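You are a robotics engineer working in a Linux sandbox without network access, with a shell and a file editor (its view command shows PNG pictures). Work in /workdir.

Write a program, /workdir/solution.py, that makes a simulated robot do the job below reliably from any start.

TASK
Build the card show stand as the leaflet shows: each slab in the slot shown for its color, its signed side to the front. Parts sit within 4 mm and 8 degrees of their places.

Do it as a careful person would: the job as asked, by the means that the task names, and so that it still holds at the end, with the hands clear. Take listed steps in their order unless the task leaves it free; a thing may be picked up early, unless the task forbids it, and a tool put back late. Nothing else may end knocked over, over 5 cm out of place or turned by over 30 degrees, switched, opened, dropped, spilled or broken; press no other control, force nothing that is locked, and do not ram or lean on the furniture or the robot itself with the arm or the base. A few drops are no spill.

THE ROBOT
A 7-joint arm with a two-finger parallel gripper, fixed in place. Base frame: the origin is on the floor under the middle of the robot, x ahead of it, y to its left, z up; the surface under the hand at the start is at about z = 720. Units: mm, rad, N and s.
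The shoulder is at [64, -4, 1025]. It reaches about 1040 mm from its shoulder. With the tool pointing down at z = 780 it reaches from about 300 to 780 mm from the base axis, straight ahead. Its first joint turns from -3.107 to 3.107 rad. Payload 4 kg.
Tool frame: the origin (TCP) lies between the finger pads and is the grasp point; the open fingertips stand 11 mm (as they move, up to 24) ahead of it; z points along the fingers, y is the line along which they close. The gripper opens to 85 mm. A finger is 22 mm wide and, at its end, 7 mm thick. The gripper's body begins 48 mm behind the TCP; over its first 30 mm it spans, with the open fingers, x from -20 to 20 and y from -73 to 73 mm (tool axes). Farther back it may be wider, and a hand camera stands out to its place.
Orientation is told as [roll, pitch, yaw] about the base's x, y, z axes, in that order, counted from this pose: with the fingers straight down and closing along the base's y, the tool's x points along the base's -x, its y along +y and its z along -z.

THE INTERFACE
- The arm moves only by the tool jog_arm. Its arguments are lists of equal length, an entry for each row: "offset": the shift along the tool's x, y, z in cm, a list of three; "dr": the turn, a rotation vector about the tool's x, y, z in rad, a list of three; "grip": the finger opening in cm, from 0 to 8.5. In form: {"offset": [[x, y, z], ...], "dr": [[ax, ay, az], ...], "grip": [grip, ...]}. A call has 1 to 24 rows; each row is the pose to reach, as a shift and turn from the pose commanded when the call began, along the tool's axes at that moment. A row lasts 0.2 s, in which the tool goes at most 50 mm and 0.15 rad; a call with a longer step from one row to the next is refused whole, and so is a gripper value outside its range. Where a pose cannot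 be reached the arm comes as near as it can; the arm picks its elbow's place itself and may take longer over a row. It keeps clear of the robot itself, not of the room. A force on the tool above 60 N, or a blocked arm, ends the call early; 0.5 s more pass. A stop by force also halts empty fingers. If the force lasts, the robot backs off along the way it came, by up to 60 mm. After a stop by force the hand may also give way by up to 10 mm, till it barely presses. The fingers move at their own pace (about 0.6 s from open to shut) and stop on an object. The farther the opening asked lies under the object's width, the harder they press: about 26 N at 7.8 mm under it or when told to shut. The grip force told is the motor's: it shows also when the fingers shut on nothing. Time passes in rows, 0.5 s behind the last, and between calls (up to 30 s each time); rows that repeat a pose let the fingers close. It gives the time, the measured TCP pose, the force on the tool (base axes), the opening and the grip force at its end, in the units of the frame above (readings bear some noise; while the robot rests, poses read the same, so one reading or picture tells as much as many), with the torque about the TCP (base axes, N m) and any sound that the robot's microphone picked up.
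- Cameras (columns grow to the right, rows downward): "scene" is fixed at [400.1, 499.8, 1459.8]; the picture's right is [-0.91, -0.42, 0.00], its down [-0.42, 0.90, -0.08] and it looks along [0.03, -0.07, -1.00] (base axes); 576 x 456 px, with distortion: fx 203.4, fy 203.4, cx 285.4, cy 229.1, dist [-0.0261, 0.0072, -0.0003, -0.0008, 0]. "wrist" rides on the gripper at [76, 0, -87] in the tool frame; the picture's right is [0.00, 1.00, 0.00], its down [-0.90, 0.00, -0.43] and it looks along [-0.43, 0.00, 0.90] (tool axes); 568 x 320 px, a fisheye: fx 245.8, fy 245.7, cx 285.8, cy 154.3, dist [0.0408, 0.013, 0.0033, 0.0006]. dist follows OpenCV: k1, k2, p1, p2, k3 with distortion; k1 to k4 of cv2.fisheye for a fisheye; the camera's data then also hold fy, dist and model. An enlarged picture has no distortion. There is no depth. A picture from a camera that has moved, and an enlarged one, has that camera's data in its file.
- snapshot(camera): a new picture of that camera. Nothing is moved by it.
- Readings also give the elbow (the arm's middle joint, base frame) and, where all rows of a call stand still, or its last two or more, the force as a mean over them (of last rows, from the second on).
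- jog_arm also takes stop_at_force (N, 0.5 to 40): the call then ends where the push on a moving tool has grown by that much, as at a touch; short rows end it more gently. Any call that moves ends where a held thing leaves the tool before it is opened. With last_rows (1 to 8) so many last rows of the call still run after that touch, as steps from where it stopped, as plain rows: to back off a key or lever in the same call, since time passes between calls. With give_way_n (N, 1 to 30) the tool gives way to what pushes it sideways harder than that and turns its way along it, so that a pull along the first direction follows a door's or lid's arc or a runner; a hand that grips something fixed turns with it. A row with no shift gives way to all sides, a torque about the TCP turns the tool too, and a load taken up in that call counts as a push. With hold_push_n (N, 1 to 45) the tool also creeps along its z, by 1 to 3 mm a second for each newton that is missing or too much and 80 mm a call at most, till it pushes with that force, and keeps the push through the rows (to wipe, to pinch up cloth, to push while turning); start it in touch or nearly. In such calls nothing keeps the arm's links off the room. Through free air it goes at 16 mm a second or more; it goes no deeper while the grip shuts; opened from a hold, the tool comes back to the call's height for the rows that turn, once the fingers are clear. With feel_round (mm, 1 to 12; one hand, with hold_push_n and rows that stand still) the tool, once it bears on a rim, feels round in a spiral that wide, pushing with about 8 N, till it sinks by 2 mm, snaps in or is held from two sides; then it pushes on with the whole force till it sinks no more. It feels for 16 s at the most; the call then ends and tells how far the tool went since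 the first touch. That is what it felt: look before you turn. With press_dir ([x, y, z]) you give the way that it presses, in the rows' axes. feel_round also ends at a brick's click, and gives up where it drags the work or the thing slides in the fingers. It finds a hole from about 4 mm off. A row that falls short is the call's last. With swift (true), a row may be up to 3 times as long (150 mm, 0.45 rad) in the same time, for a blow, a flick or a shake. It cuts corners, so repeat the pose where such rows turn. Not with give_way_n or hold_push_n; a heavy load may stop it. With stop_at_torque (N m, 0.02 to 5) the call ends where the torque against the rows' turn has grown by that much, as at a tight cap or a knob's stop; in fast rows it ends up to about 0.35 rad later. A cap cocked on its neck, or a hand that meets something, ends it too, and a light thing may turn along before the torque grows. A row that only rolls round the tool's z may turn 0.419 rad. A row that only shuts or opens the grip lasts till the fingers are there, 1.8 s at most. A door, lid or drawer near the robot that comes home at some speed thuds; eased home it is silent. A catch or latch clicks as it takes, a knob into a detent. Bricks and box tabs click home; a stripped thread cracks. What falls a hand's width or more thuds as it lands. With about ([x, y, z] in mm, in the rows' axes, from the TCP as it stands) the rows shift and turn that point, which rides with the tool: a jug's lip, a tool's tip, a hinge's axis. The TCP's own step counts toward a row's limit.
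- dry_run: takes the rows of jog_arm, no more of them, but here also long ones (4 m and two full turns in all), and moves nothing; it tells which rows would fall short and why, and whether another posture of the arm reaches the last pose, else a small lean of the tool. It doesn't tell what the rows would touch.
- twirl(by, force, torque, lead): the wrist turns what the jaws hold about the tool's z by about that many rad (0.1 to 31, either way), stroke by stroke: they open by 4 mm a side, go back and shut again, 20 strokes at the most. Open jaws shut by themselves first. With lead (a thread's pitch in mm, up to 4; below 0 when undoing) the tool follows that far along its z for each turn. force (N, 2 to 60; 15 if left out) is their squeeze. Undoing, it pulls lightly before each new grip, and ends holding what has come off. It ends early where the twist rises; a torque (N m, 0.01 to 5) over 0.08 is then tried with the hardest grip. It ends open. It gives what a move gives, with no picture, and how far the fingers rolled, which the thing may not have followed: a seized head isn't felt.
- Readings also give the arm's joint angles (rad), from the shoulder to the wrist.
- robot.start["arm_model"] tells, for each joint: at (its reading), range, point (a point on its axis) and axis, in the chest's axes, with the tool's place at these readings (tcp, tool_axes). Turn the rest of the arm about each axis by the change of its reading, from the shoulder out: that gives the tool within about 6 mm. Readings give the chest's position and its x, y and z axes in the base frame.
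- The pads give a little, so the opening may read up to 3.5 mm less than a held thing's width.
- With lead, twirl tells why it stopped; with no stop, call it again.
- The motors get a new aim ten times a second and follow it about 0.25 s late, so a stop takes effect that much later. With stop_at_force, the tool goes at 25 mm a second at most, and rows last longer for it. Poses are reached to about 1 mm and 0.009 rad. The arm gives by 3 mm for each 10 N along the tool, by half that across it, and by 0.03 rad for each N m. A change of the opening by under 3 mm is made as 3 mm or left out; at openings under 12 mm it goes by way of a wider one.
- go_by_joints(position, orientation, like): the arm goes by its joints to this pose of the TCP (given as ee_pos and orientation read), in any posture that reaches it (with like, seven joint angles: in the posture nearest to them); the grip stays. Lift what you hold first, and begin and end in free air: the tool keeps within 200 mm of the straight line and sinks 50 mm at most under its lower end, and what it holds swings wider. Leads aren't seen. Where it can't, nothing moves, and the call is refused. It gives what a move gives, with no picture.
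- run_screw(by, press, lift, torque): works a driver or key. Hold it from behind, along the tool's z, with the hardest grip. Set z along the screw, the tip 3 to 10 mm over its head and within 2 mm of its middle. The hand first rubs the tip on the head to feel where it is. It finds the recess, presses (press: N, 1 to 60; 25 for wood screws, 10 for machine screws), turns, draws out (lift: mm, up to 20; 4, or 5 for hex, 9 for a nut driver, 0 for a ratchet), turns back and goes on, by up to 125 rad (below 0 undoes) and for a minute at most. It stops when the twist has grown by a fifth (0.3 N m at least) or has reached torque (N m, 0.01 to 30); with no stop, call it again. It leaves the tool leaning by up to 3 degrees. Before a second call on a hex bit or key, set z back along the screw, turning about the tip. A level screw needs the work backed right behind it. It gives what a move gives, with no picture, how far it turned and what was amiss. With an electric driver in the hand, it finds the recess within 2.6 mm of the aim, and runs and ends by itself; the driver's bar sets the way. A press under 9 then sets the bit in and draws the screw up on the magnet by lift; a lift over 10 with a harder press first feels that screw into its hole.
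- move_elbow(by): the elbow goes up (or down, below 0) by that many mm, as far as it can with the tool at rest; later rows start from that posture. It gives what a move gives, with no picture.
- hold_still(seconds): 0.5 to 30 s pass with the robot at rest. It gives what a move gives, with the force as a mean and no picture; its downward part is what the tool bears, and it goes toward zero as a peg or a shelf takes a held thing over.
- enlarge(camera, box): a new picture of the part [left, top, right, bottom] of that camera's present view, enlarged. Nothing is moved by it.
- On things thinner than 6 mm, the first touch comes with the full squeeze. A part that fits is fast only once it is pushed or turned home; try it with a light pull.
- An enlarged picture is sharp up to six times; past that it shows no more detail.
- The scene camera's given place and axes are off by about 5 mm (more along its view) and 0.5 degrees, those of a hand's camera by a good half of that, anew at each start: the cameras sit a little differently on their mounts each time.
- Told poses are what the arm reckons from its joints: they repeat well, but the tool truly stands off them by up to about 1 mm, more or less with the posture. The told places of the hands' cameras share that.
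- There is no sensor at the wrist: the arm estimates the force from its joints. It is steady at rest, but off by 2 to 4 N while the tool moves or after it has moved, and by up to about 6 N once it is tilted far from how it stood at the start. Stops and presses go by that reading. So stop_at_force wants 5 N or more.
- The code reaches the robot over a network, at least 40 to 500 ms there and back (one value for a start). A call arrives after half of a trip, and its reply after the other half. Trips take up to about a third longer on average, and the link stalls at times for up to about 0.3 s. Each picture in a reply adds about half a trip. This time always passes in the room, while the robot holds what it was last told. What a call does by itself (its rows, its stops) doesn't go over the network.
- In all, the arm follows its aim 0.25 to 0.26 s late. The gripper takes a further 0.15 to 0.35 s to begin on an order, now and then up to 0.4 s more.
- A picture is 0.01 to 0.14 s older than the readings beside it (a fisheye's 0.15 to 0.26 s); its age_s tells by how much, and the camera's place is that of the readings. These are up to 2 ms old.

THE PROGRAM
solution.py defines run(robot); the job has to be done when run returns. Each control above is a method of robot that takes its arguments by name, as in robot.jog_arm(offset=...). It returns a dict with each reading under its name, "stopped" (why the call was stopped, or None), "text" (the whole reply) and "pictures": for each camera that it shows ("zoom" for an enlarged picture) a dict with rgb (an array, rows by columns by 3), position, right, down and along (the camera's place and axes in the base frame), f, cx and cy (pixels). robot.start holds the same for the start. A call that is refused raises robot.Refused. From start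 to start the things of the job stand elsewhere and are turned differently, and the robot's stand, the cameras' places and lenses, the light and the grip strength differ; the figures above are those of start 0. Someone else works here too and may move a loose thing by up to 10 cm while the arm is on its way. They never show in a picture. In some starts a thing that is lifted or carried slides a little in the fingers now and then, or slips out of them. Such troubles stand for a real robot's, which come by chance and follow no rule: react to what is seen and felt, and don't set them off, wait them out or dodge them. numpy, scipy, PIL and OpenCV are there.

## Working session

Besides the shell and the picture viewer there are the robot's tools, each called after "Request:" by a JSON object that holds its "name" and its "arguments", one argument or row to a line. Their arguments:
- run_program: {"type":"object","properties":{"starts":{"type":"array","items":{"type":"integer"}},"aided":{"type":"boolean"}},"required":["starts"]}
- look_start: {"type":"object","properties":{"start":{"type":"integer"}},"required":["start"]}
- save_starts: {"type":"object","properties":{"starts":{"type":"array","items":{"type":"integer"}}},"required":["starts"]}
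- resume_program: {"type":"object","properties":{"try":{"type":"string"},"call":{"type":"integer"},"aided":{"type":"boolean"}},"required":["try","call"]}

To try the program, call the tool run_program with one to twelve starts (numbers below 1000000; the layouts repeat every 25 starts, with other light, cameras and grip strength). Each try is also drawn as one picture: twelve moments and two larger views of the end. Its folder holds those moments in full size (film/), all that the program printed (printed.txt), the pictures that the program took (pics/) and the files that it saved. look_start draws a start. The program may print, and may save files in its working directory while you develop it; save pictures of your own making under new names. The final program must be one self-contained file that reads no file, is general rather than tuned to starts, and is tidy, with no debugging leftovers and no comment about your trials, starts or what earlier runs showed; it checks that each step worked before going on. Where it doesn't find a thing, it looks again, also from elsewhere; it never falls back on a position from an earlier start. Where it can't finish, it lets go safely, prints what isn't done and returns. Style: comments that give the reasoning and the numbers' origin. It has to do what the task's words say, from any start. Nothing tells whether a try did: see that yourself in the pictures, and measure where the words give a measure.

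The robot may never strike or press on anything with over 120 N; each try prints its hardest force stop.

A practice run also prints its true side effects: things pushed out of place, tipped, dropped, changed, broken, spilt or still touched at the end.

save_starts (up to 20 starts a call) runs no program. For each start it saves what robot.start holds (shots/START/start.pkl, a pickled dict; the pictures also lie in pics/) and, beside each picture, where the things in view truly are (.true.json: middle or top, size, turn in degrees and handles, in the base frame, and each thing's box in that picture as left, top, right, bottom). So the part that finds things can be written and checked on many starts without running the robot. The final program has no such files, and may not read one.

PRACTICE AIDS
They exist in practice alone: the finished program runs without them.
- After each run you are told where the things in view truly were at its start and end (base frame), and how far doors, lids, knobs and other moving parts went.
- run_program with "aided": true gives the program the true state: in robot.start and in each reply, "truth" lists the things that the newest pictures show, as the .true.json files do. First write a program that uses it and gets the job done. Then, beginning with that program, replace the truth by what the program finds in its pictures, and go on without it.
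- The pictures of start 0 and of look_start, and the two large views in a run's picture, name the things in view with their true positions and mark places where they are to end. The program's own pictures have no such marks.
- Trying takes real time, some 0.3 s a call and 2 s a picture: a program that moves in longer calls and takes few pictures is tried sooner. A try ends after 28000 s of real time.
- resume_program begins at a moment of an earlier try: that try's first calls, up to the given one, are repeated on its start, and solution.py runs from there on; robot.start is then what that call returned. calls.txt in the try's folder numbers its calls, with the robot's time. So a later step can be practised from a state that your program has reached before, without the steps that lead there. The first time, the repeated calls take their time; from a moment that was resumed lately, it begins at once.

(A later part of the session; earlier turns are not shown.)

```bash
cd /workdir && cat src/d_motion.py src/e_plan.py
```

```text
# ----------------------------------------------------------------------------
# What the arm can reach, and paths
# ----------------------------------------------------------------------------
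SHOULDER = np.array([60.0, 0.0, 1025.0])      # these four follow from the arm's model
UPPER_ARM, FOREARM, WRIST = 421.0, 314.0, 309.0
REACH, STRETCH = 718.0, 728.0                 # of the wrist: on the way, and where it must be
DOWN = frame(turn=Y * np.pi)                  # the tool at orientation [0, 0, 0]


class Trouble(Exception):
    """A step has not worked out. The part is then looked for and tried anew."""


def tool_at(at, yaw=0.0, tilt=0.0):
    """The tool pointing down with its camera opposite the heading `yaw`.

    The tilt is about the closing line; above 0 the camera looks more steeply down.
    """
    return frame(at, Z * yaw) @ DOWN @ frame(turn=Y * tilt)


def posture(tool):
    """With the elbow up: shoulder to wrist in mm, and the last two joints' angles."""
    way = put(tool, -Z * WRIST) - SHOULDER
    far = norm(way)
    lift = np.arccos(np.clip((UPPER_ARM ** 2 + far ** 2 - FOREARM ** 2) / (2 * UPPER_ARM * far), -1, 1))
    up = unit(Z - unit(way) * unit(way)[2])
    forearm = unit(way - UPPER_ARM * (np.cos(lift) * unit(way) + np.sin(lift) * up))
    hinge = np.cross(forearm, tool[:3, 2]) @ tool[:3, :3]
    return far, np.arccos(forearm @ tool[:3, 2]), wrap(heading(hinge) + np.pi / 2)


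def reachable(tool):
    """The wrist's joints end at 2.04 and 3.05 rad."""
    far, bend, roll = posture(tool)
    return 310 < far <= STRETCH and bend < 1.97 and abs(roll) < 3.02


def within_reach(tool, tip, reach=REACH):
    """The pose, leaned toward the robot about the tip (tool axes) as far as reach demands."""
    about = put(tool, tip)
    axis = unit(np.cross(about - SHOULDER, put(tool, -Z * WRIST) - SHOULDER))
    low, high = 0.0, 1.0
    if posture(tool)[0] <= reach:
        return tool
    for _ in range(10):
        lean = (low + high) / 2
        far = norm(put(turned(tool, axis * lean, about), -Z * WRIST) - SHOULDER)
        low, high = (lean, high) if far > reach else (low, lean)
    return turned(tool, axis * high, about)


def column(tool, tip, rise):
    """The way up from a pose, on which the tip rises straight; as a function of 0 to 1."""
    reach = max(REACH, posture(tool)[0])
    return lambda share: within_reach(shifted(tool, Z * rise * share), tip, reach)


def backward(way):
    return lambda share: way(1 - share)


def swing(a, b, tip):
    """The way from a to b on an arc round the robot, as a function of 0 to 1.

    The hand turns that way round on which the last joint does not meet its stop.
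    """
    def numbers(tool):
        lean = np.cross(-Z, tool[:3, 2])
        lean = unit(lean) * np.arctan2(norm(lean), -tool[2, 2])
        x, y, z = put(tool, tip) - SHOULDER
        yaw = heading(-(frame(turn=-lean) @ tool)[:3, 0])
        return np.array([np.hypot(x, y), np.arctan2(y, x), z, yaw, *lean])

    first, change = numbers(a), numbers(b) - numbers(a)
    expected = posture(b)[2] - posture(a)[2] + change[1]
    change[3] = expected + wrap(change[3] - expected)
    reach = max(REACH, posture(a)[0], posture(b)[0])

    def way(share):
        radius, bearing, z, yaw, *lean = first + change * share
        at = SHOULDER + [radius * np.cos(bearing), radius * np.sin(bearing), z]
        return within_reach(frame(at, lean) @ tool_at((0, 0, 0), yaw) @ frame(-tip), tip, reach)
    return way


def line(a, b):
    return lambda share: between(a, b, share)


def stride(a, b, shift, turn):
    """The step from a to b as a multiple of the allowed shift or turn."""
    step = inv(a) @ b
    return max(norm(step[:3, 3]) / shift, norm(turn_of(step)) / turn)


def samples(way, shift=10.0, turn=0.06, eased=False):
    """Poses along a way, no farther apart than this. Eased, they start and end slowly."""
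    count = max(1, int(np.ceil(stride(way(0), way(1), shift, turn))))
    while True:
        shares = np.linspace(0, 1, count + 1)
        if eased:
            speed = np.minimum(1, np.minimum(np.arange(count) + 1, count - np.arange(count)) / 2.5)
            shares = np.r_[0, np.cumsum(speed)] / speed.sum()
        poses = [way(share) for share in shares]
        worst = max(stride(p, q, shift, turn) for p, q in zip(poses, poses[1:]))
        if worst <= 1:
            return poses
        if count > 400:
            raise Trouble("no smooth path")
        count = int(count * min(worst, 2)) + 1


def clearance(poses, moving, room, enough):
    """The least gap between the room and the moving solid (tool axes) at these poses."""
    return min(moving.at(pose).gap(room, enough) for pose in poses)


def route(start, goal, moving, tip, room):
    """Up, across and down, at the lowest height that passes everything by 25 mm."""
    heights = np.array([put(pose, tip)[2] for pose in (start, goal)])
    height = heights.max()
    margin = 25.0
    while height < 1300:
        up, down = column(start, tip, height - heights[0]), column(goal, tip, height - heights[1])
        across = swing(up(1), down(1), tip)
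        if all(moving.at(pose).gap(room, margin) >= margin for pose in samples(across, 25, 0.15)):
            return [up, across, backward(down)]
        height += 15
    raise Trouble("no clear path")


# ----------------------------------------------------------------------------
# The arm
# ----------------------------------------------------------------------------
class Arm:
    """Moves the tool. Rows count from the pose last commanded, so that pose is kept here."""

    def __init__(self, robot):
        self.robot = robot
        self.read(robot.start)
        self.aim, self.opening = self.pose, min(self.width, FULL_OPEN)
        self.mount = np.eye(4)
        self.gain = None

    def read(self, reply):
        turn = Rotation.from_euler("xyz", reply["orientation"]).as_rotvec()
        self.pose = frame(reply["ee_pos"], turn) @ DOWN
        self.width, self.force = reply["width"], np.array(reply["force"], float)
        self.stopped = reply["stopped"]

    def follow(self, poses, rest=2, **options):
        """Runs through the poses and rests at the last. False if the call was cut short."""
        poses = list(poses) + [poses[-1]] * rest
        # At most 20 rows, so that no call turns by more than half a turn.
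        for part in np.array_split(np.array(poses), 1 + (len(poses) - 1) // 20):
            steps = inv(self.aim) @ part
            self.read(self.robot.jog_arm(offset=(steps[:, :3, 3] / 10).tolist(),
                                         dr=[turn_of(step).tolist() for step in steps],
                                         grip=[self.opening / 10] * len(steps), **options))
            turning = max(norm(turn_of(step)) for step in steps) > 0.004
            self.aim = part[-1]
            if self.stopped or stride(self.aim, self.pose, 8.0, 0.04) > 1:
                self.aim = self.pose if turning else shifted(self.aim, (self.pose - self.aim)[:3, 3])
                return False
        return True

    def go(self, *ways):
        """Follows the ways through free air, at 200 mm/s at most."""
        poses = [pose for way in ways if stride(way(0), way(1), 0.02, 1e-4) > 1
                 for pose in samples(way, 40.0, 0.14, eased=True)[1:]]
        if poses and not self.follow(poses):
            raise Trouble(f"a move was cut short ({self.stopped or 'out of reach'})")

    def feel(self, way, force, step=5.0):
        """Follows a way slowly. False if it met that much force."""
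        return self.follow(samples(way, step, 0.03)[1:], rest=1, stop_at_force=force)

    def settle(self, tip, at):
        """Brings the tip (tool axes) onto a point, by shifts alone.

        The wrist's joints stick by up to 0.005 rad, so small turns would not be followed.
        """
        for _ in range(3):
            miss = at - put(self.pose, tip)
            if norm(miss[:2]) < 0.25 and abs(miss[2]) < 0.6:
                break
            self.follow([shifted(self.aim, miss * 0.9)], rest=1)

    def grip(self, opening):
        self.opening = float(np.clip(opening, 0, FULL_OPEN))
        self.follow([self.aim], rest=1)

    def look(self, points=None, box=None):
        """An enlarged picture from the hand camera: of a box, or of these points."""
        if box is None:
            seen = (points - put(self.pose, CAMERA_AT)) @ (self.pose[:3, :3] @ CAMERA_AXES)
            off = np.hypot(seen[:, 0], seen[:, 1])[:, None] + 1e-9
            pixels = seen[:, :2] / off * np.arctan2(off, seen[:, 2:]) * 250 + [286, 154]
            # Beyond this frame an enlargement is stretched too much to be of use.
            pixels = np.clip(pixels, [110, 8], [460, 312])
            low, high = pixels.min(0) - 8, pixels.max(0) + 8
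            size = np.clip((high - low).max(), 90, 318)
            low = np.clip((low + high - size) / 2, 0, np.array([567, 319]) - size)
            box = [*low, *(low + size)]
        picture = self.robot.enlarge(camera="wrist", box=[int(v) for v in box])["pictures"]["zoom"]
        return View(picture, self.mount, self.pose, self.width, self.gain)


# ----------------------------------------------------------------------------
# Choosing grasps. A part is always gripped across its own y; a grasp is the
# tool's pose in the part's axes. Each choice has a cost, and the least wins.
# ----------------------------------------------------------------------------
PLAY = 20.0               # the fingers come to a part this much wider than it is
LOOK_RISE = 65.0          # from this far above a grasp the fingers are clear of the part
LIFT_OUT = 28.0           # the rack's slots, the deepest, hold 22 mm
HOVER = 10.0              # over a joint's mouth for the last look
STRADDLE = 12.0           # the opening that leaves a slab free but within 1.2 degrees
LEAST_GAP = 3.0           # the hand's model is good to about 2 mm


def fingertip(width):
    return Z * linkage(width)[0]


def spins(shape):
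    """The turns about its own z that leave a part looking the same."""
    count = {"post": 4, "rail": 2}.get(shape.kind, 1)
    return [frame(turn=Z * 2 * np.pi * k / count) for k in range(count)]


def strain(*tools):
    """A cost for coming near the arm's limits; infinite beyond them."""
    if not all(reachable(tool) for tool in tools):
        return np.inf
    far, bend, roll = np.abs([posture(tool) for tool in tools]).max(0)
    return max(0, far - 700) / 80 + 2 * max(0, bend - 1.8) + 2 * max(0, roll - 2.7)


def squeeze(*sweeps):
    """A cost for passing closer than 8 mm; infinite under LEAST_GAP."""
    least = 8.0
    for way, moving, room in sweeps:
        for pose in samples(way, 12.0, 0.1):
            solid = moving.at(pose)
            least = min(least, solid.gap(room, least), solid.dots()[:, 2].min() - TABLE + 2)
            if least < LEAST_GAP:
                return np.inf
    return 0.08 * (8 - least)


def cheapest(options):
    """Of (rough cost, function that gives the full cost and a result), the best result.

    The full cost takes long to work out, and is never below the rough one.
    """
    best = (np.inf, None)
    for rough, work_out in sorted(options, key=lambda option: option[0]):
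        if rough >= best[0]:
            break
        cost, result = work_out()
        if rough + cost < best[0]:
            best = (rough + cost, result)
    return best


def standing_grasps(shape):
    """Grasps from above, with their costs. Tilts are for reach and to pass other parts."""
    tip = fingertip(shape.width)[2]
    # How far the fingertips reach down over the part: 29 mm of a post's body, a slab's
    # whole cap, and most of a rail. A shallower hold on a rail lifts the knuckles.
    overlaps = {"post": {29: 0}, "slab": {CAP: 0, 20: 0.05, 14: 0.25},
                "rail": {15: 0, 12: 0.15, 9: 0.35}}[shape.kind]
    top = shape.high[2] - (TENON - CHAMFER if shape.kind == "post" else 0)
    for (overlap, cost), yaw, tilt in itertools.product(overlaps.items(), (0, np.pi),
                                                        np.arange(-7, 8) / 10):
        pads = tip - 12           # the hand tilts about the middle of what the pads cover
        grasp = tool_at(Z * (top - overlap + 12), yaw, tilt) @ frame(-Z * pads)
        # With the camera tilted too steeply over the part, its foot is out of sight.
        yield cost + abs(tilt) + 1.5 * max(0, tilt - 0.25), grasp


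class Placing:
    """A way to put a held part in: turned by `spin` and leaning to the front by `roll`.

    The rows of the stand are 58 mm apart and the hand's knuckles stand out by 62 mm,
    so a part in front of a higher one has to go in leaning.
    """

    def __init__(self, part, spin, roll):
        self.part, self.spin, self.roll = part, spin, roll
        shape = part.shape
        # A leaning part goes in only as far as the play of its joint allows (0.8 mm in a
        # rail's holes, 1.5 mm in a slot). It slides down the rest when it is let go.
        play = 1.1 if shape.kind == "slab" else 0.8
        self.depth = min(shape.depth, CHAMFER + play / (abs(roll) + 1e-9))
        self.opening = STRADDLE if shape.kind == "slab" else shape.width + (4 if roll else 14)
        self.last_roll = 0.0

    def pose(self, depth):
        """The part's pose when it is this deep in its joint (below 0: over it)."""
        shape, target = self.part.shape, self.part.target()
        pose = shifted(target, Z * (shape.depth - depth))
        about = put(pose, shape.tip + Z * max(depth, 0) / 2)
        return turned(pose, target[:3, 0] * self.roll, about) @ self.spin

    def parting(self, grasp):
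        """The tool's pose from which it goes straight up after letting go.

        A slab left leaning by over 2.5 degrees would fall against the side of its slot. So
        the parted fingers slide up to its last 7 mm and guide its top over the slot.
        """
        if self.part.shape.kind != "slab":
            return self.pose(self.depth) @ grasp
        target = self.part.target()
        tool, top = target @ grasp, put(target, Z * (SLAB_HIGH - 7))
        tool = shifted(tool, Z * (top - put(tool, fingertip(STRADDLE)))[2])
        return turned(tool, target[:3, 0] * self.last_roll, top)


def placings(part, grasp, room):
    """The options for putting in a part that is held like this, for `cheapest`."""
    shape = part.shape
    rolls = {"post": [0], "rail": [0, 0.04, -0.04, 0.14, 0.17, 0.2],
             "slab": [0, 0.04, -0.04, 0.06, 0.08, -0.08, 0.11]}[shape.kind]
    tip = put(inv(grasp), shape.tip)
    loaded = hand(shape.width) + shape.solid.at(inv(grasp))

    def work_out(placing, seat, hover):
        opened = hand(placing.opening)
        cost = squeeze((line(seat, hover), opened, room))
        if cost == np.inf:
            return cost, None
        best = (np.inf, 0.0)
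        for placing.last_roll in (0, 0.09, -0.09, 0.17) if shape.kind == "slab" else [0]:
            parting = placing.parting(grasp)
            more = abs(placing.last_roll) + strain(parting)
            if more < best[0]:
                more += squeeze((line(seat, parting), opened, room),
                                (column(parting, fingertip(placing.opening), 110), opened, room))
                best = min(best, (more, placing.last_roll))
        placing.last_roll = best[1]
        # A neighbour right under the camera hides the slot.
        hidden = room.hides(put(hover, CAMERA_AT), put(hover, tip[None]) + Z * 5)[0]
        cost = max(cost, best[0], squeeze((column(hover, tip, 160), loaded, room)))
        return cost + 0.4 * hidden, placing

    for spin, roll in itertools.product(spins(shape), rolls):
        placing = Placing(part, spin, roll)
        seat, hover = placing.pose(placing.depth) @ grasp, placing.pose(-HOVER) @ grasp
        yield 3 * abs(roll) + strain(seat, hover), functools.partial(work_out, placing, seat, hover)


def plan_grasp(part, room):
    """The grasp that serves best both where the part is and where it goes.

    Returns the part's pose, named so that the grasp fits it, and the grasp.
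    """
    shape, width = part.shape, part.shape.width

    def work_out(pose, grasp, options):
        cost, placing = cheapest(options)
        if placing is None:
            return cost, None
        tool, loaded = pose @ grasp, hand(width) + shape.solid.at(inv(grasp))
        tip = put(inv(grasp), shape.tip)
        cost += squeeze((column(tool, fingertip(width + PLAY), 130), hand(width + PLAY), room),
                        (column(shifted(tool, Z * LIFT_OUT), tip, 130), loaded, room))
        return cost - min(option[0] for option in options), (pose, grasp)

    choices = []
    for spin, (cost, grasp) in itertools.product(spins(shape)[:2 if shape.kind == "post" else 1],
                                                 standing_grasps(shape)):
        tool = part.pose @ spin @ grasp
        cost += strain(tool, shifted(tool, Z * LIFT_OUT))
        if cost < np.inf:
            options = list(placings(part, grasp, room))
            choices.append((cost + min(option[0] for option in options),
                            functools.partial(work_out, part.pose @ spin, grasp, options)))
    result = cheapest(choices)[1]
    if result is None:
        raise Trouble(f"no grasp on the {part.name} serves")
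    return result
```

```bash
cd /workdir && cat src/f_build.py dev_overlay.py dev_log.py dev_trace.py lib.py
```

```text
# ----------------------------------------------------------------------------
# The job
# ----------------------------------------------------------------------------
WIDE = (126, 0, 445, 319)         # the largest square of the hand camera's picture
# Where a blocked part is tried next, along and across its joint, in mm.
PECKS = ((0, 0), (0, 0), (0.9, 0), (-0.9, 0), (0, 0.9), (0, -0.9), (1.8, 0), (-1.8, 0))


def camera_at(eye, yaw, tilt):
    """The tool's pose that brings the camera there."""
    tool = tool_at((0, 0, 0), yaw, tilt)
    return shifted(tool, eye - put(tool, CAMERA_AT))


def facing(point, distance, yaw, tilt):
    """The tool's pose that has a point in the middle of the picture's free upper part."""
    sight = tool_at((0, 0, 0), yaw, tilt)[:3, :3] @ unit(np.array([-0.17, 0, 1]))
    return camera_at(point - sight * distance, yaw, tilt)


def lyings(shape):
    """The ways in which a part stands in the kit."""
    height = {"base": BASE_TOP, "slab": RACK_FLOOR}.get(shape.kind, FOAM_TOP)
    return [frame(Z * height)]


class Builder:
    def __init__(self, robot):
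        self.robot, self.arm = robot, Arm(robot)
        self.base, self.parts = kit()
        self.held, self.grasp = None, None

    # --- what is where -------------------------------------------------------
    def room(self, *leaving_out):
        """All parts whose place is known, but for the one in the hand."""
        return sum((part.solid() for part in [self.base] + self.parts
                    if part.pose is not None and part is not self.held and part not in leaving_out),
                   Solid())

    def load(self):
        """The held part in the tool's axes."""
        return self.held.shape.solid.at(inv(self.grasp)) if self.held else Solid()

    def tip(self):
        """The point that leads the way, in the tool's axes."""
        return put(inv(self.grasp), self.held.shape.tip) if self.held else fingertip(self.arm.opening)

    def hiding(self, view, *leaving_out):
        return self.room(*leaving_out) + self.load().at(view.tool)

    def frame_parts(self):
        """The wooden parts that are built so far."""
        return [self.base] + [p for p in self.parts if p.built and p.shape.kind != "slab"]

    def move_stand(self, pose):
        move = pose @ inv(self.base.pose)
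        for part in [self.base] + [p for p in self.parts if p.built]:
            part.pose = move @ part.pose

    # --- moving --------------------------------------------------------------
    def ways_to(self, goal):
        moving = hand(self.arm.opening if not self.held else self.held.shape.width) + self.load()
        return route(self.arm.aim, goal, moving, self.tip(), self.room())

    def travel(self, goal):
        self.arm.go(*self.ways_to(within_reach(goal, self.tip(), STRETCH)))

    # --- looking round -------------------------------------------------------
    def sweep(self, bearings, side):
        """Pictures of the table within reach, from above everything on it (leaflet: 985)."""
        if abs(bearings[-1] - np.degrees(heading(self.arm.pose[:3, 3]))) < np.ptp(bearings) / 2:
            bearings = bearings[::-1]
        views = []
        for bearing in np.radians(bearings):
            eye = np.array([620 * np.cos(bearing), 620 * np.sin(bearing), 1185])
            self.travel(camera_at(eye, bearing + np.pi + side * np.pi / 2, 0.2))
            views.append(self.arm.look(box=WIDE))
        if self.arm.gain is None:
            self.arm.gain = np.median([view.balance() for view in views], axis=0)
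        for view in views:
            view.gain = self.arm.gain
        return views

    def find_stand(self, views):
        found = find(views, self.base.shape, lyings(self.base.shape), Solid())
        if found and self.base.pose is None:
            self.base.pose = found[0][0]
        elif found:
            self.move_stand(found[0][0])
        return bool(found)

    def calibrate(self):
        """Finds how the hand camera really sits, from the base's edges seen from seven sides.

        Its told pose is out by some 3 mm and 0.3 degrees, far more than the joints' play.
        """
        base, views, poses = self.base, [], []
        first = np.sign(posture(self.arm.pose)[2])
        for turn, tilt in ((2.2, 0.2), (1.1, 0.2), (0, -0.25), (0, 0.55), (-1.1, 0.0), (-2.2, 0.2)):
            middle = base.pose[:3, 3]
            self.travel(facing(middle, 340, heading(middle) + np.pi + first * turn, tilt))
            view = self.arm.look(base.solid().dots())
            pose = climb(view, base.shape, base.pose, resting(base.pose, 12, 0.06, 0))[0]
            pose, mark = fit([view], base.shape, pose, [4, 4, 4, 0.01, 0.01, 0.02])
            if mark < 0.7:
                raise Trouble("the base is not where it was")
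            views.append(view)
            poses.append(pose)
        seen = [Sighting(view, base.shape, pose, Solid(), 1.0) for view, pose in zip(views, poses)]

        def misses(values):
            pose, mount = base.pose @ frame(*values[6:12].reshape(2, 3)), frame(*values[:6].reshape(2, 3))
            return np.concatenate([s.misses(pose, shifted(s.view.told @ mount, slack))
                                   for s, slack in zip(seen, values[12:].reshape(-1, 3))])

        # Unknowns: the mount, the base's pose, and the arm's own error at each view.
        prior = np.r_[[4] * 3, [0.01] * 3, 6, 6, 1.5, 0.002, 0.002, 0.03, [0.25] * 3 * len(views)]
        values = np.zeros(len(prior))
        for tolerance in (30, 3, 0.7):
            values = solve(misses, seen, prior, values, tolerance)
        if np.abs(values[12:]).max() > 1.5 or np.median(np.abs(misses(values))) > 0.3:
            raise Trouble("the views of the base do not agree")
        self.arm.mount = frame(*values[:6].reshape(2, 3))
        base.pose = base.pose @ frame(*values[6:12].reshape(2, 3))
        self.calibrated = True

    def find_parts(self, views):
        """Looks for those parts of the kit whose place is not known."""
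        for view in views:
            view.pose = view.told @ self.arm.mount
        lost = [part for part in self.parts if part.pose is None]
        for shape in dict.fromkeys(part.shape for part in lost):
            alike = [part for part in lost if part.shape is shape]
            found = find(views, shape, lyings(shape), self.room(), len(alike))
            # The nearer one first: it would be in the way of the other.
            for part, (pose, _) in zip(alike, sorted(found, key=lambda f: norm(f[0][:2, 3]))):
                part.pose, part.side_known = pose, shape.kind != "slab"

    def read_labels(self):
        """Looks at the slabs' faces at a slant, to learn which side is signed."""
        for part, tilt in itertools.product(self.parts, (0.0, -0.25)):
            if part.side_known or part.pose is None:
                continue
            top, normal = put(part.pose, Z * SLAB_HIGH), part.pose[:3, 1]
            # From the robot's side, with the camera on the hand's far side, looking outward.
            outward = normal * np.sign(normal @ top)
            self.travel(facing(top + outward * 40, 300, heading(-outward), 0.85 - tilt))
            view = self.arm.look(box=(166, 0, 406, 240))
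            for slab in self.parts:
                if not slab.side_known and slab.pose is not None:
                    side = signed_side(view, slab.shape, slab.pose, self.room(slab))
                    slab.side_known = side != 0
                    if side < 0:
                        slab.pose = slab.pose @ frame(turn=Z * np.pi)

    def survey(self):
        """Finds the stand and all loose parts; where one is missing, looks from elsewhere."""
        for part in self.parts:
            if not part.built and part is not self.held:
                part.pose = None
        stand_found = False
        for bearings, side in ((np.arange(0, 76, 15), 1), (np.arange(-22, 100, 15), -1)):
            views = self.sweep(bearings, side)
            stand_found = stand_found or self.find_stand(views)
            if stand_found:
                if not self.calibrated:
                    self.calibrate()
                self.find_parts(views)
                if all(part.pose is not None for part in self.parts):
                    break
        if not stand_found:
            raise Trouble("the base is not to be seen")
        self.read_labels()

    # --- looking closely -----------------------------------------------------
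    def see_loose(self, part):
        """Measures a part that is about to be picked up."""
        view = self.arm.look(part.solid().dots())
        others = self.room(part) + holder(part.shape, part.pose).at(part.pose)
        prior = resting(part.pose, 2.5, 0.05, 0.3)
        pose, mark = fit([view], part.shape, part.pose, prior, others, np.zeros(3), 3.0)
        if mark < 0.8:
            near = climb(view, part.shape, part.pose, resting(part.pose, 12, 0.2, 0), others)[0]
            pose, mark = max((pose, mark), fit([view], part.shape, near, prior, others, np.zeros(3)),
                             key=lambda f: f[1])
        if mark < 0.6:
            raise Trouble(f"the {part.name} is not where it was")
        part.pose = pose

    def see_stand(self, view):
        """Measures the stand anew: the arm's reckoning changes a little with its posture."""
        members = self.frame_parts()
        stand = assembly([(p.shape, inv(self.base.pose) @ p.pose) for p in members])
        others, pose = self.hiding(view, *members), self.base.pose
        if len(visible(view, stand, pose, others)[0]) < 20:
            return
        pose, mark = fit([view], stand, pose, resting(pose, 1.5, 0.008, 0.4), others, reach=2.5)
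        if mark < 0.7:
            near = climb(view, stand, self.base.pose, resting(pose, 15, 0.1, 0), others)[0]
            pose, mark = max((pose, mark), fit([view], stand, near, resting(pose, 2, 0.02), others),
                             key=lambda f: f[1])
        if mark < 0.55:
            raise Trouble("the stand is not where it was")
        self.move_stand(pose)

    def see_held(self, view):
        """Measures how the part sits in the fingers, which only let it slide in their plane."""
        part, pivot, others = self.held, self.grasp[:3, 3], self.room()
        pose = view.tool @ inv(self.grasp)
        loose = [3, 0.3, 3, 0.002, 0.04, 0.002]
        free, mark = fit([view], part.shape, pose, loose, others, pivot)
        if mark < 0.85:
            near = climb(view, part.shape, pose, [20, 0, 20, 0, 0.3, 0], others, pivot)[0]
            free, mark = max((free, mark), fit([view], part.shape, near, loose, others, pivot),
                             key=lambda f: f[1])
        if mark < 0.5:
            raise Trouble(f"the {part.name} is not in the hand as it was")
        slide = inv(pose) @ free
        if norm(put(slide, pivot) - pivot) < 1.2 and abs(turn_of(slide)[1]) < 0.015:
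            # That is within what one picture can tell: the grasp as made is the better guide.
            free = fit([view], part.shape, pose, [0.3, 0.3, 0.3, 0.001, 0.002, 0.002],
                       others, pivot, 1.2)[0]
        self.grasp = inv(free) @ view.tool

    def see_joint(self, part, *more_points):
        """One picture of the held part and its joint, so that the camera's errors cancel."""
        mouth = put(part.target(), part.shape.tip + Z * part.shape.depth)
        around = mouth + 55 * np.array([X, Y, -X, -Y])
        view = self.arm.look(np.vstack([put(self.arm.pose, self.load().dots()), around, *more_points]))
        self.see_held(view)
        self.see_stand(view)
        carrier = part.carrier
        if carrier is not self.base:
            carrier.pose = fit([view], carrier.shape, carrier.pose, resting(carrier.pose, 0.4, 0.003, 0.3),
                               self.hiding(view, carrier), reach=1.5)[0]

    def see_built(self, part):
        """Measures a part that has been let go. Returns how high it sits and how it leans."""
        view = self.arm.look(part.solid().dots())
        self.see_stand(view)
        shape, target, others = part.shape, part.target(), self.room(part)
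        lean = 0.02 if shape.kind == "post" else 0.1
        prior = [0.7, 0.7, 4, lean, 0.02, 0.01]
        pose, mark = fit([view], shape, target, prior, others, shape.tip)
        if mark < 0.8:
            near = climb(view, shape, shifted(target, Z * 8), [2, 2, 12, 1.5 * lean, 0.06, 0.02],
                         others, shape.tip)[0]
            pose, mark = max((pose, mark), fit([view], shape, near, prior, others, shape.tip),
                             key=lambda f: f[1])
        if mark < 0.55:
            raise Trouble(f"the {part.name} is not in its place")
        part.pose = pose
        off = inv(target) @ pose
        return put(off, shape.middle) - shape.middle, turn_of(off)

    # --- picking and placing ---------------------------------------------------
    def pick(self, part):
        arm, shape = self.arm, part.shape
        part.pose, grasp = plan_grasp(part, self.room(part))
        arm.opening = shape.width + PLAY
        tip = fingertip(arm.opening)
        self.travel(column(part.pose @ grasp, tip, LOOK_RISE)(1))
        self.see_loose(part)
        tool = part.pose @ grasp
        way = backward(column(tool, tip, LOOK_RISE))
        arm.go(line(arm.aim, way(0)), lambda share: way(0.2 * share))
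        if not arm.feel(lambda share: way(0.2 + 0.8 * share), 12):
            raise Trouble(f"the fingers met something on the way to the {part.name}")
        arm.settle(tip, put(tool, tip))
        arm.grip(0)
        if not shape.width - 3.5 < arm.width < shape.width + 1.5:
            raise Trouble(f"the fingers missed the {part.name}")
        # The pads centre the part and square it; the rest of its pose stays as it was seen.
        slip = inv(grasp) @ inv(part.pose) @ arm.pose
        self.held, self.grasp = part, grasp @ frame(slip[:3, 3] * (X + Z), turn_of(slip) * Y)
        if not arm.feel(line(arm.aim, shifted(arm.aim, Z * LIFT_OUT)), 18):
            raise Trouble(f"the {part.name} does not come out")

    def best_placing(self, part):
        placing = cheapest(placings(part, self.grasp, self.room()))[1]
        if placing is None:
            raise Trouble(f"the {part.name} can't be put in as it is held")
        return placing

    def carry(self, part):
        """Brings the held part over its joint, with a look from above before coming down."""
        placing = self.best_placing(part)
        self.arm.go(*self.ways_to(placing.pose(-40) @ self.grasp)[:2])
        before = placing.pose(0) @ self.grasp
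        self.see_joint(part, self.base.solid().dots())
        if stride(before, placing.pose(0) @ self.grasp, 3.0, 0.02) > 1:
            placing = self.best_placing(part)
        hover, tip = placing.pose(-HOVER) @ self.grasp, self.tip()
        down = backward(column(hover, tip, put(self.arm.aim, tip)[2] - put(hover, tip)[2]))
        self.arm.go(swing(self.arm.aim, down(0), tip), down)
        return placing

    def insert(self, part, placing):
        """Feels the part into its joint; where it bears on the rim, looks and tries again."""
        arm, tip = self.arm, part.shape.tip
        for peck in PECKS:
            self.see_joint(part)
            aside = part.target()[:3, :2] @ peck
            over, seat = shifted(placing.pose(-2.5), aside), placing.pose(placing.depth)
            arm.go(line(arm.aim, over @ self.grasp))
            arm.settle(self.tip(), put(over, tip))
            # Where it can go right home, 1 mm further gives a push of about 3 N.
            way = put(seat, tip) + aside - put(over, tip) - Z * (placing.depth == part.shape.depth)
            start = arm.aim
            arm.feel(line(start, shifted(start, way)), 7, step=2.0)
            if put(arm.pose, self.tip())[2] < put(seat, tip)[2] + 2.0:
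                return
            if arm.width < part.shape.width - 3.5:
                break
            arm.go(line(arm.aim, shifted(start, Z * (HOVER - 2.5))))
        raise Trouble(f"the {part.name} does not go in")

    def release(self, part, placing):
        arm = self.arm
        drift = (arm.pose - placing.pose(placing.depth) @ self.grasp)[:3, 3] * (X + Y)
        parting = shifted(placing.parting(self.grasp), drift)
        arm.grip(placing.opening)
        self.held, part.pose = None, part.target()
        if part.shape.kind == "slab":
            arm.follow(samples(line(arm.aim, parting), 4.0, 0.03)[1:])
        arm.go(column(arm.aim, self.tip(), LOOK_RISE))

    def add(self, part):
        self.pick(part)
        placing = self.carry(part)
        self.insert(part, placing)
        self.release(part, placing)
        self.see_built(part)
        part.built = True

    def build(self):
        self.calibrated = False
        self.survey()
        for part in self.parts:
            self.add(part)
        self.arm.go(column(self.arm.aim, self.tip(), 100))


def run(robot):
    Builder(robot).build()
def draw_solid(im,proj,solid,col=(0,255,0),s=1):
    for pose,half in zip(solid.poses,solid.halves):
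        C=np.array(list(itertools.product((-1,1),repeat=3)))*half
        for i in range(8):
            for j in range(i):
                if bin(i^j).count('1')==1:
                    uv=(proj(put(pose,np.linspace(C[i],C[j],8)))+.5)*s-.5
                    if np.abs(uv).max()<1e4: cv2.polylines(im,[np.round(uv*16).astype(np.int32)],False,col,1,cv2.LINE_AA,4)
def draw_fit(im,view,shape,pose,others=Solid(),s=1):
    S=Sighting(view,shape,pose,others,0.7)
    if not len(S.point): return
    at=view.pixels(put(pose,S.point)); m=np.abs(S.misses(pose))
    for a,mm,st,b,g in zip(at,m,S.strength,S.border,S.grain):
        good=mm<max(.6,.9*g) and st>.018
        col=((0,255,0) if b else (255,255,0)) if good else ((0,0,255) if b else (255,0,255))
        cv2.circle(im,tuple(np.round(((a+.5)*s-.5)*16).astype(int)),14,col,-1,cv2.LINE_AA,4)
def bgr(view,s=1):
    im=np.clip(view.rgb[:,:,::-1],0,255).astype(np.uint8).copy()
    return cv2.resize(im,None,fx=s,fy=s,interpolation=cv2.INTER_CUBIC) if s!=1 else im
import pickle, time as _time
np.set_printoptions(precision=2,suppress=True,linewidth=160)
class Logged:
    """dev: records all calls"""
    def __init__(s,robot):
        s.r=robot; s.start=robot.start; s.Refused=robot.Refused; s.f=open('calls.pkl','wb'); s.n=0; s.truth=robot.start.get('truth'); s.last=robot.start; s.put('start',{},robot.start)
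    def put(s,name,kw,rep):
        rep=dict(rep); pics={}
        for k,p in rep.get('pictures',{}).items():
            p=dict(p); p['rgb']=cv2.imencode('.png',p['rgb'])[1].tobytes(); pics[k]=p
        rep['pictures']=pics
        pickle.dump((name,kw,rep),s.f); s.f.flush()
    def __getattr__(s,name):
        def call(**kw):
            rep=getattr(s.r,name)(**kw); s.n+=1; s.put(name,kw,rep)
            if rep.get('truth'): s.truth=rep['truth']
            if 'ee_pos' in rep: s.last=rep
            return rep
        return call
def read_log(path):
    out=[]
    with open(path,'rb') as f:
        while True:
            try: name,kw,rep=pickle.load(f)
            except EOFError: return out
            for p in rep['pictures'].values(): p['rgb']=cv2.imdecode(np.frombuffer(p['rgb'],np.uint8),1)
            out.append((name,kw,rep))
import os,sys,traceback
_robot=None; _depth=[0]; _pic=[0]
def _say(*a): print('%5.0f #%d'%(_robot.last['time'],_robot.n),*a,flush=True)
_fit=fit; _fits=[]
def fit(views,shape,pose,prior,others=Solid(),pivot=None,reach=2.5,start=None):
    r=_fit(views,shape,pose,prior,others,pivot,reach,start)
    if len(views)==1: _fits.append((views[0],shape,r[0],others,r[1],pose))
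    return r
def _dump(tag):
    seen={}
    for v,sh,p,o,m,p0 in _fits: seen.setdefault(id(v),(v,{}))[1][sh.kind+sh.colour]=(sh,p,o)
    for v,d in seen.values():
        im=bgr(v)
        for sh,p,o in d.values(): draw_fit(im,v,sh,p,o)
        cv2.putText(im,'%d %s'%(_robot.n,tag),(4,560),0,.6,(255,255,255),2)
        cv2.imwrite('ov_%03d_%s.jpg'%(_robot.n,tag),im)
def _rel(a,b):
    d=inv(a)@b; return '%s %s'%(np.round(d[:3,3],1),np.round(turn_of(d)*1000).astype(int))
def _wrap(cls,name,after=None,pics=False):
    if not hasattr(cls,name): return
    f=getattr(cls,name)
    def g(self,*a,**k):
        if pics: _fits.clear()
        pre=dict(grasp=getattr(self,'grasp',None),base=self.base.pose if hasattr(self,'base') else None,pose=getattr(a[0],'pose',None) if a else None,n=len(_fits))
        try: r=f(self,*a,**k)
        except Trouble as e:
            if not getattr(e,'told',0): _say('TROUBLE in',name,e,[round(x[4],2) for x in _fits[pre['n']:]][-6:],'w',_robot.last['width'],'F',_robot.last['force'],_robot.last['stopped']); e.told=1
            if pics: _dump(name)
            raise
        if after:
            t=after(self,r,pre,*a)
            if t: _say(name,t,[round(float(x[4]),2) for x in _fits[pre['n']:]] if pics else '')
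        if pics: _dump(name)
        return r
    setattr(cls,name,g)
_wrap(Builder,'calibrate',lambda s,r,p:'%s base %s %.1f'%(_rel(np.eye(4),s.arm.mount),s.base.pose[:3,3],np.degrees(heading(s.base.pose[:3,0]))),True)
_wrap(Builder,'survey',lambda s,r,p,*a:' '.join('%s:%s'%(q.name[:2]+q.shape.kind[0],None if q.pose is None else '%.0f,%.0f,%.0f/%.0f%s'%(*q.pose[:3,3],np.degrees(heading(q.pose[:3,0])),'' if q.side_known else '?')) for q in s.parts if not q.built))
_wrap(Builder,'read_labels',None,True)
_wrap(Builder,'see_loose',lambda s,r,p,part,*a:part.name+' '+_rel(p['pose'],part.pose),True)
_wrap(Builder,'see_joint',lambda s,r,p,part,*a:'held %s stand %s'%(_rel(np.eye(4),p['grasp']@inv(s.grasp)),_rel(p['base'],s.base.pose)),True)
_wrap(Builder,'see_built',lambda s,r,p,part,*a:'%s %s'%(part.name,_rel(part.target(),part.pose)),True)
_wrap(Builder,'pick',lambda s,r,p,part,*a:'w %.1f tilt %.2f z %.0f q %s'%(s.arm.width,np.arcsin(s.grasp[2,0]),s.grasp[2,3],np.array(posture(s.arm.pose))))
_wrap(Builder,'carry',lambda s,r,p,part,*a:'roll %.2f/%.2f depth %.1f q %s'%(r.roll,r.last_roll,r.depth,np.array(posture(s.arm.pose))))
_wrap(Builder,'insert',lambda s,r,p,part,pl,*a:'off %s F %s %s'%(np.round(put(inv(pl.pose(pl.depth))@s.arm.pose@inv(s.grasp),part.shape.tip)-part.shape.tip,1),s.arm.force,s.arm.stopped))
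_wrap(Builder,'release')
_follow=Arm.follow
def follow(self,poses,rest=2,**o):
    ok=_follow(self,poses,rest,**o)
    if not ok: _say('  cut short',self.stopped,'F',self.force,'w',self.width,_rel(poses[-1],self.pose),[l for l in _robot.last['text'].split('\n') if 'reach' in l or 'ound' in l])
    return ok
Arm.follow=follow
_run=run
def run(robot):
    global _robot
    _robot=Logged(robot); t=_time.time()
    try: _run(_robot)
    except Trouble as e: print('ENDED',e)
    _say('done, real %.0f s, cpu %.0f s'%(_time.time()-t,_time.process_time()))
import glob,json,time,sys
for f in sorted(glob.glob('/workdir/src/*.py'))+['/workdir/dev_overlay.py','/workdir/dev_log.py']: exec(compile(open(f).read(),f,'exec'))
def toolof(r): return frame(r['ee_pos'],Rotation.from_euler('xyz',r['orientation']).as_rotvec())@DOWN
def views_of(run,mount=np.eye(4)):
    V=[]
    for n,kw,r in read_log(f'/workdir/runs/{run}/calls.pkl'):
        if 'ee_pos' in r: last=r
        if 'zoom' in r['pictures']: V.append(View(r['pictures']['zoom'],mount,toolof(last),last['width']))
    return V
def truth_of(run):
    s=int(run.split('start')[1])%25
    T={}
    for c in ['scene','wrist']:
        for t in json.load(open(f'/workdir/shots/{s}/pics/000_{c}.true.json'))['things']: T[(t['name'],tuple(t['centre']))]=t
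    return list(T.values())
```

Request:
{"name": "run_program", "arguments": {
  "starts": [0,1]
}}

```text
start 0: the program ran to its end; ended at 626 s after 325 calls; force stops 0; side effects: none; picture: runs/014_start0/film.png
truly, at the start (base frame, mm): display base middle [441.0, 252.0, 732.0], turned -41.0 degrees; short post middle [263.0, 536.0, 766.0], turned -52.0 degrees; short post middle [226.0, 583.0, 766.0], turned -52.0 degrees; slotted rail middle [139.0, 478.0, 751.0], turned -52.0 degrees; tall post middle [299.0, 488.0, 799.0], turned -52.0 degrees; tall post middle [189.0, 631.0, 799.0], turned -52.0 degrees; slotted rail middle [193.0, 520.0, 751.0], turned -52.0 degrees; autograph slab middle [635.0, -11.0, 794.0], turned -56.0 degrees; autograph slab middle [631.0, 111.0, 794.0], turned 124.0 degrees; autograph slab middle [581.0, -47.0, 794.0], turned 124.0 degrees; autograph slab middle [689.0, 25.0, 794.0], turned -56.0 degrees; autograph slab middle [523.0, 39.0, 794.0], turned -56.0 degrees; autograph slab middle [577.0, 75.0, 794.0], turned -56.0 degrees; foam block middle [192.0, 519.0, 730.0], turned -52.0 degrees
truly, at the end (base frame, mm): display base middle [441.0, 252.0, 732.0], turned -41.0 degrees; short post middle [518.0, 185.0, 770.0], turned -41.0 degrees; slotted rail middle [479.0, 296.0, 870.0], turned 139.0 degrees; tall post middle [401.0, 363.0, 803.0], turned -131.0 degrees; tall post middle [556.0, 228.0, 803.0], turned -131.0 degrees; slotted rail middle [440.0, 253.0, 805.0], turned 139.0 degrees; autograph slab middle [370.0, 238.0, 797.0], turned -41.0 degrees; autograph slab middle [433.0, 175.0, 797.0], turned -41.0 degrees; autograph slab middle [407.0, 282.0, 869.0], turned -41.0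 degrees; autograph slab middle [473.0, 225.0, 869.0], turned -41.0 degrees; autograph slab middle [446.0, 325.0, 934.0], turned -41.0 degrees; autograph slab middle [511.0, 268.0, 934.0], turned -41.0 degrees; sorting block middle [606.0, 32.0, 734.0], turned -56.0 degrees
pth 14.9 q [396.73   0.71   1.83] 
  529 #261 see_joint held [-0.1  0.   0.2] [0 1 1] stand [0.  0.1 0.4] [-1  0  1] [1.0, 1.0, 0.92]
  536 #266   cut short stopped in row 5: the force on the tool changed by as much as was asked; the commanded pose now lies on the row's line, as far along as the tool got F [ 1.7 -0.4  0.7] w 6.5 [ -0.1   0.5 -13.6] [1 1 2] []
  537 #268 see_joint held [-0.2 -0.6 -0.1] [-1  2  0] stand [-0.1 -0.7 -0. ] [0 0 0] [1.0, 1.0, 0.91]
  544 #273   cut short stopped in row 6: the force on the tool changed by as much as was asked; the commanded pose now lies on the row's line, as far along as the tool got F [ 1.5 -0.3  0.9] w 6.5 [  0.4   0.5 -12.9] [2 3 2] []
  545 #275 see_joint held [-0.4  0.1 -0.1] [0 2 0] stand [-0.1 -0.   0. ] [0 0 0] [1.0, 1.0, 0.9]
  551 #278 insert off [ 1.4  0.3 -0.1] F [-0.3 -0.4  0.8] None 
  556 #282 see_built red slab [ 0.1  0.1 -0.2] [17 -1 -2] [0.93, 0.94]
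  565 #284 see_loose yellow slab [-0.5  0.1  0.2] [ 0  0 -2] [1.0]
  575 #289 pick w 6.5 tilt -0.00 z 141 q [607.3    1.16   1.96] 
  583 #292 see_joint held [-3.  -0.2  0.1] [ 1 20  0] stand [-0.7  0.2  0. ] [1 1 0] [1.0, 0.89]
  586 #293 carry roll 0.08/0.09 depth 14.9 q [419.32   0.73  -1.12] 
  586 #294 see_joint held [ 0.1 -0.3 -0.1] [ 0 -1  0] stand [ 0.1 -0.4  0.3] [-1 -1  0] [1.0, 1.0, 0.94]
  593 #299   cut short stopped in row 5: the force on the tool changed by as much as was asked; the commanded pose now lies on the row's line, as far along as the tool got F [ 1.1 -0.6  1.6] w 6.5 [ -0.1  -0.5 -13. ] [3 3 3] []
  594 #301 see_joint held [-0.2 -0.1 -0.1] [-1 -1  0] stand [-0.3 -0.1 -0.1] [-1 -1  0] [1.0, 1.0, 0.95]
  601 #306   cut short stopped in row 6: the force on the tool changed by as much as was asked; the commanded pose now lies on the row's line, as far along as the tool got F [ 1.4 -0.4  1.5] w 6.5 [  0.5  -0.5 -12.8] [0 1 3] []
  603 #308 see_joint held [ 0.4  0.1 -0.2] [-1 -1 -1] stand [ 0.4  0.2 -0.1] [0 0 0] [1.0, 1.0, 0.95]
  610 #313   cut short stopped in row 5: the force on the tool changed by as much as was asked; the commanded pose now lies on the row's line, as far along as the tool got F [ 0.6 -1.   0.6] w 6.5 [ -0.1  -0.3 -13.6] [2 4 4] []
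  611 #315 see_joint held [ 0.2 -0.1 -0.1] [ 0  0 -1] stand [ 0.1 -0.3 -0. ] [0 0 0] [1.0, 1.0, 0.95]
  619 #320 insert off [-1.3  0.2 -0.1] F [1.2 0.2 0.7] None 
  624 #324 see_built yellow slab [ 0.7 -0.3  6. ] [74  9  0] [0.77, 0.27, 0.98]
  626 #325 done, real 803 s, cpu 73 s

start 1: the program ran to its end; ended at 647 s after 286 calls; force stops 0; side effects: none; picture: runs/014_start1/film.png
truly, at the start (base frame, mm): display base middle [390.0, 351.0, 732.0], turned 118.0 degrees; short post middle [199.0, 616.0, 766.0], turned -44.0 degrees; short post middle [155.0, 657.0, 766.0], turned -44.0 degrees; slotted rail middle [85.0, 540.0, 751.0], turned -44.0 degrees; tall post middle [242.0, 574.0, 799.0], turned -44.0 degrees; tall post middle [112.0, 699.0, 799.0], turned -44.0 degrees; slotted rail middle [132.0, 590.0, 751.0], turned -44.0 degrees; autograph slab middle [591.0, 55.0, 794.0], turned -43.0 degrees; autograph slab middle [559.0, 173.0, 794.0], turned 137.0 degrees; autograph slab middle [546.0, 7.0, 794.0], turned 137.0 degrees; autograph slab middle [635.0, 102.0, 794.0], turned -43.0 degrees; autograph slab middle [471.0, 78.0, 794.0], turned -43.0 degrees; autograph slab middle [515.0, 126.0, 794.0], turned -43.0 degrees; sorting block middle [553.0, 90.0, 734.0], turned -43.0 degrees; red price sign middle [806.0, -255.0, 737.0], turned -45.0 degrees; blue t-shirt middle [908.0, 30.0, 752.0], its own corners (two of the hem, then the upper outer ends) [[855.0, -29.0, 721.0], [900.0, 28.0, 721.0], [1012.0, -5.0, 721.0], [815.0, 46.0, 721.0]], the middle of its top edge [983.0, 73.0, 725.0], 21% lying open
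truly, at the end (base frame, mm): display base middle [390.0, 351.0, 732.0], turned 118.0 degrees; short post middle [439.0, 261.0, 770.0], turned 29.0 degrees; short post middle [341.0, 442.0, 770.0], turned 118.0 degrees; slotted rail middle [339.0, 323.0, 870.0], turned -62.0 degrees; tall post middle [388.0, 233.0, 803.0], turned 29.0 degrees; tall post middle [290.0, 415.0, 803.0], turned 28.0 degrees; slotted rail middle [390.0, 351.0, 805.0], turned 119.0 degrees; autograph slab middle [462.0, 340.0, 797.0], turned 119.0 degrees; autograph slab middle [420.0, 417.0, 797.0], turned 118.0 degrees; autograph slab middle [411.0, 312.0, 869.0], turned 119.0 degrees; autograph slab middle [369.0, 390.0, 869.0], turned 118.0 degrees; autograph slab middle [360.0, 285.0, 934.0], turned 118.0 degrees; autograph slab middle [318.0, 362.0, 934.0], turned 118.0 degrees; card show stand leaflet middle [697.0, 515.0, 853.0], turned -42.0 degrees
l 0.00/0.00 depth 15.0 q [540.17   1.28  -2.03] 
  430 #186 see_joint held [0.1 0.3 0.2] [0 0 0] stand [0.5 0.2 0.1] [0 0 0] [1.0, 1.0, 0.9, 0.71]
  440 #191 insert off [ 0.5 -0.5  0.2] F [-0.6 -0.7  4.6] None 
  446 #195 see_built purple slab [ 0.1 -0.9 -0.2] [-4  2  5] [0.89, 1.0]
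  455 #198 see_loose green slab [0.5 0.  0.4] [-1  0  2] [1.0]
  469 #205 pick w 6.3 tilt 0.00 z 140 q [518.51   0.98  -0.77] 
  474 #207 see_joint held [-0.3  0.3  0.3] [0 2 1] stand [-0.1  0.  -0. ] [-1  1  2] [1.0, 1.0, 0.93, 0.96]
  477 #208 carry roll 0.04/0.00 depth 15.0 q [558.76   1.26  -1.78] 
  477 #209 see_joint held [-0.3  0.3 -0.1] [0 0 0] stand [-0.2  0.1 -0. ] [ 0  0 -2] [1.0, 1.0, 0.95, 0.99]
  486 #214 insert off [-0.5 -0.4  0.1] F [ 0.3 -0.3  1.7] None 
  492 #218 see_built green slab [-0.7 -0.1  0.1] [-31   3  -3] [0.92, 0.66, 0.95]
  504 #221 see_loose blue slab [0.5 0.1 0.1] [0 0 4] [1.0]
  518 #228 pick w 6.3 tilt -0.00 z 141 q [611.27   1.17   2.21] 
  528 #231 see_joint held [ 1.3 -0.1  0.7] [-3 -2  0] stand [-0.1 -0.4 -0.3] [0 1 0] [0.94, 0.89, 0.9]
  532 #232 carry roll 0.04/0.00 depth 15.0 q [584.34   1.31  -1.94] 
  532 #233 see_joint held [ 0.1  0.2 -0.1] [ 0 -1  1] stand [0.2 0.4 0.1] [ 0 -1  0] [1.0, 1.0, 0.93, 0.84]
  541 #238 insert off [-0.2 -0.2  0.2] F [-0.2 -0.6  2.8] None 
  547 #242 see_built blue slab [ 0.4 -0.4 -0.2] [-32  -7  -3] [0.9, 0.41, 0.95]
  561 #245 see_loose red slab [ 0.2 -0.   0.3] [0 0 2] [1.0]
  575 #252 pick w 6.3 tilt 0.00 z 140 q [562.25   1.06   2.29] 
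  584 #255 see_joint held [1.2 0.3 0.3] [ 0 -3  1] stand [-0.3 -0.  -0.1] [ 0  0 -1] [1.0, 1.0, 0.8]
  588 #256 carry roll 0.08/0.09 depth 14.9 q [588.87   1.19  -1.75] 
  588 #257 see_joint held [ 0.1 -0.  -0. ] [ 0  0 -1] stand [-0.3  0.2 -0.1] [ 1  0 -1] [1.0, 1.0, 0.82]
  597 #262 insert off [0.6 0.1 0.5] F [0.8 0.5 2.4] None 
  602 #266 see_built red slab [-0.5 -0.1  0.6] [-1  4 -1] [0.7, 0.69, 0.94]
  611 #268 see_loose yellow slab [ 0.1 -0.2  0.2] [-1  0 -9] [0.94]
  621 #272 pick w 6.3 tilt -0.00 z 140 q [556.62   1.05  -1.09] 
  625 #274 see_joint held [-0.5  0.4 -0. ] [1 0 0] stand [-0.1 -0.2  0.3] [-1  0  1] [1.0, 1.0, 0.81]
  629 #275 carry roll 0.08/0.09 depth 14.9 q [610.55   1.24  -1.89] 
  629 #276 see_joint held [0.1 0.1 0.2] [ 0 -1  0] stand [-0.2  0.  -0.1] [1 1 2] [1.0, 1.0, 0.79]
  638 #281 insert off [-0.4 -0.1  0.5] F [0.1 1.  0.7] None 
  644 #285 see_built yellow slab [-0.2  0.2  0. ] [-3 -6 -6] [0.81, 0.96]
  647 #286 done, real 779 s, cpu 72 s
```

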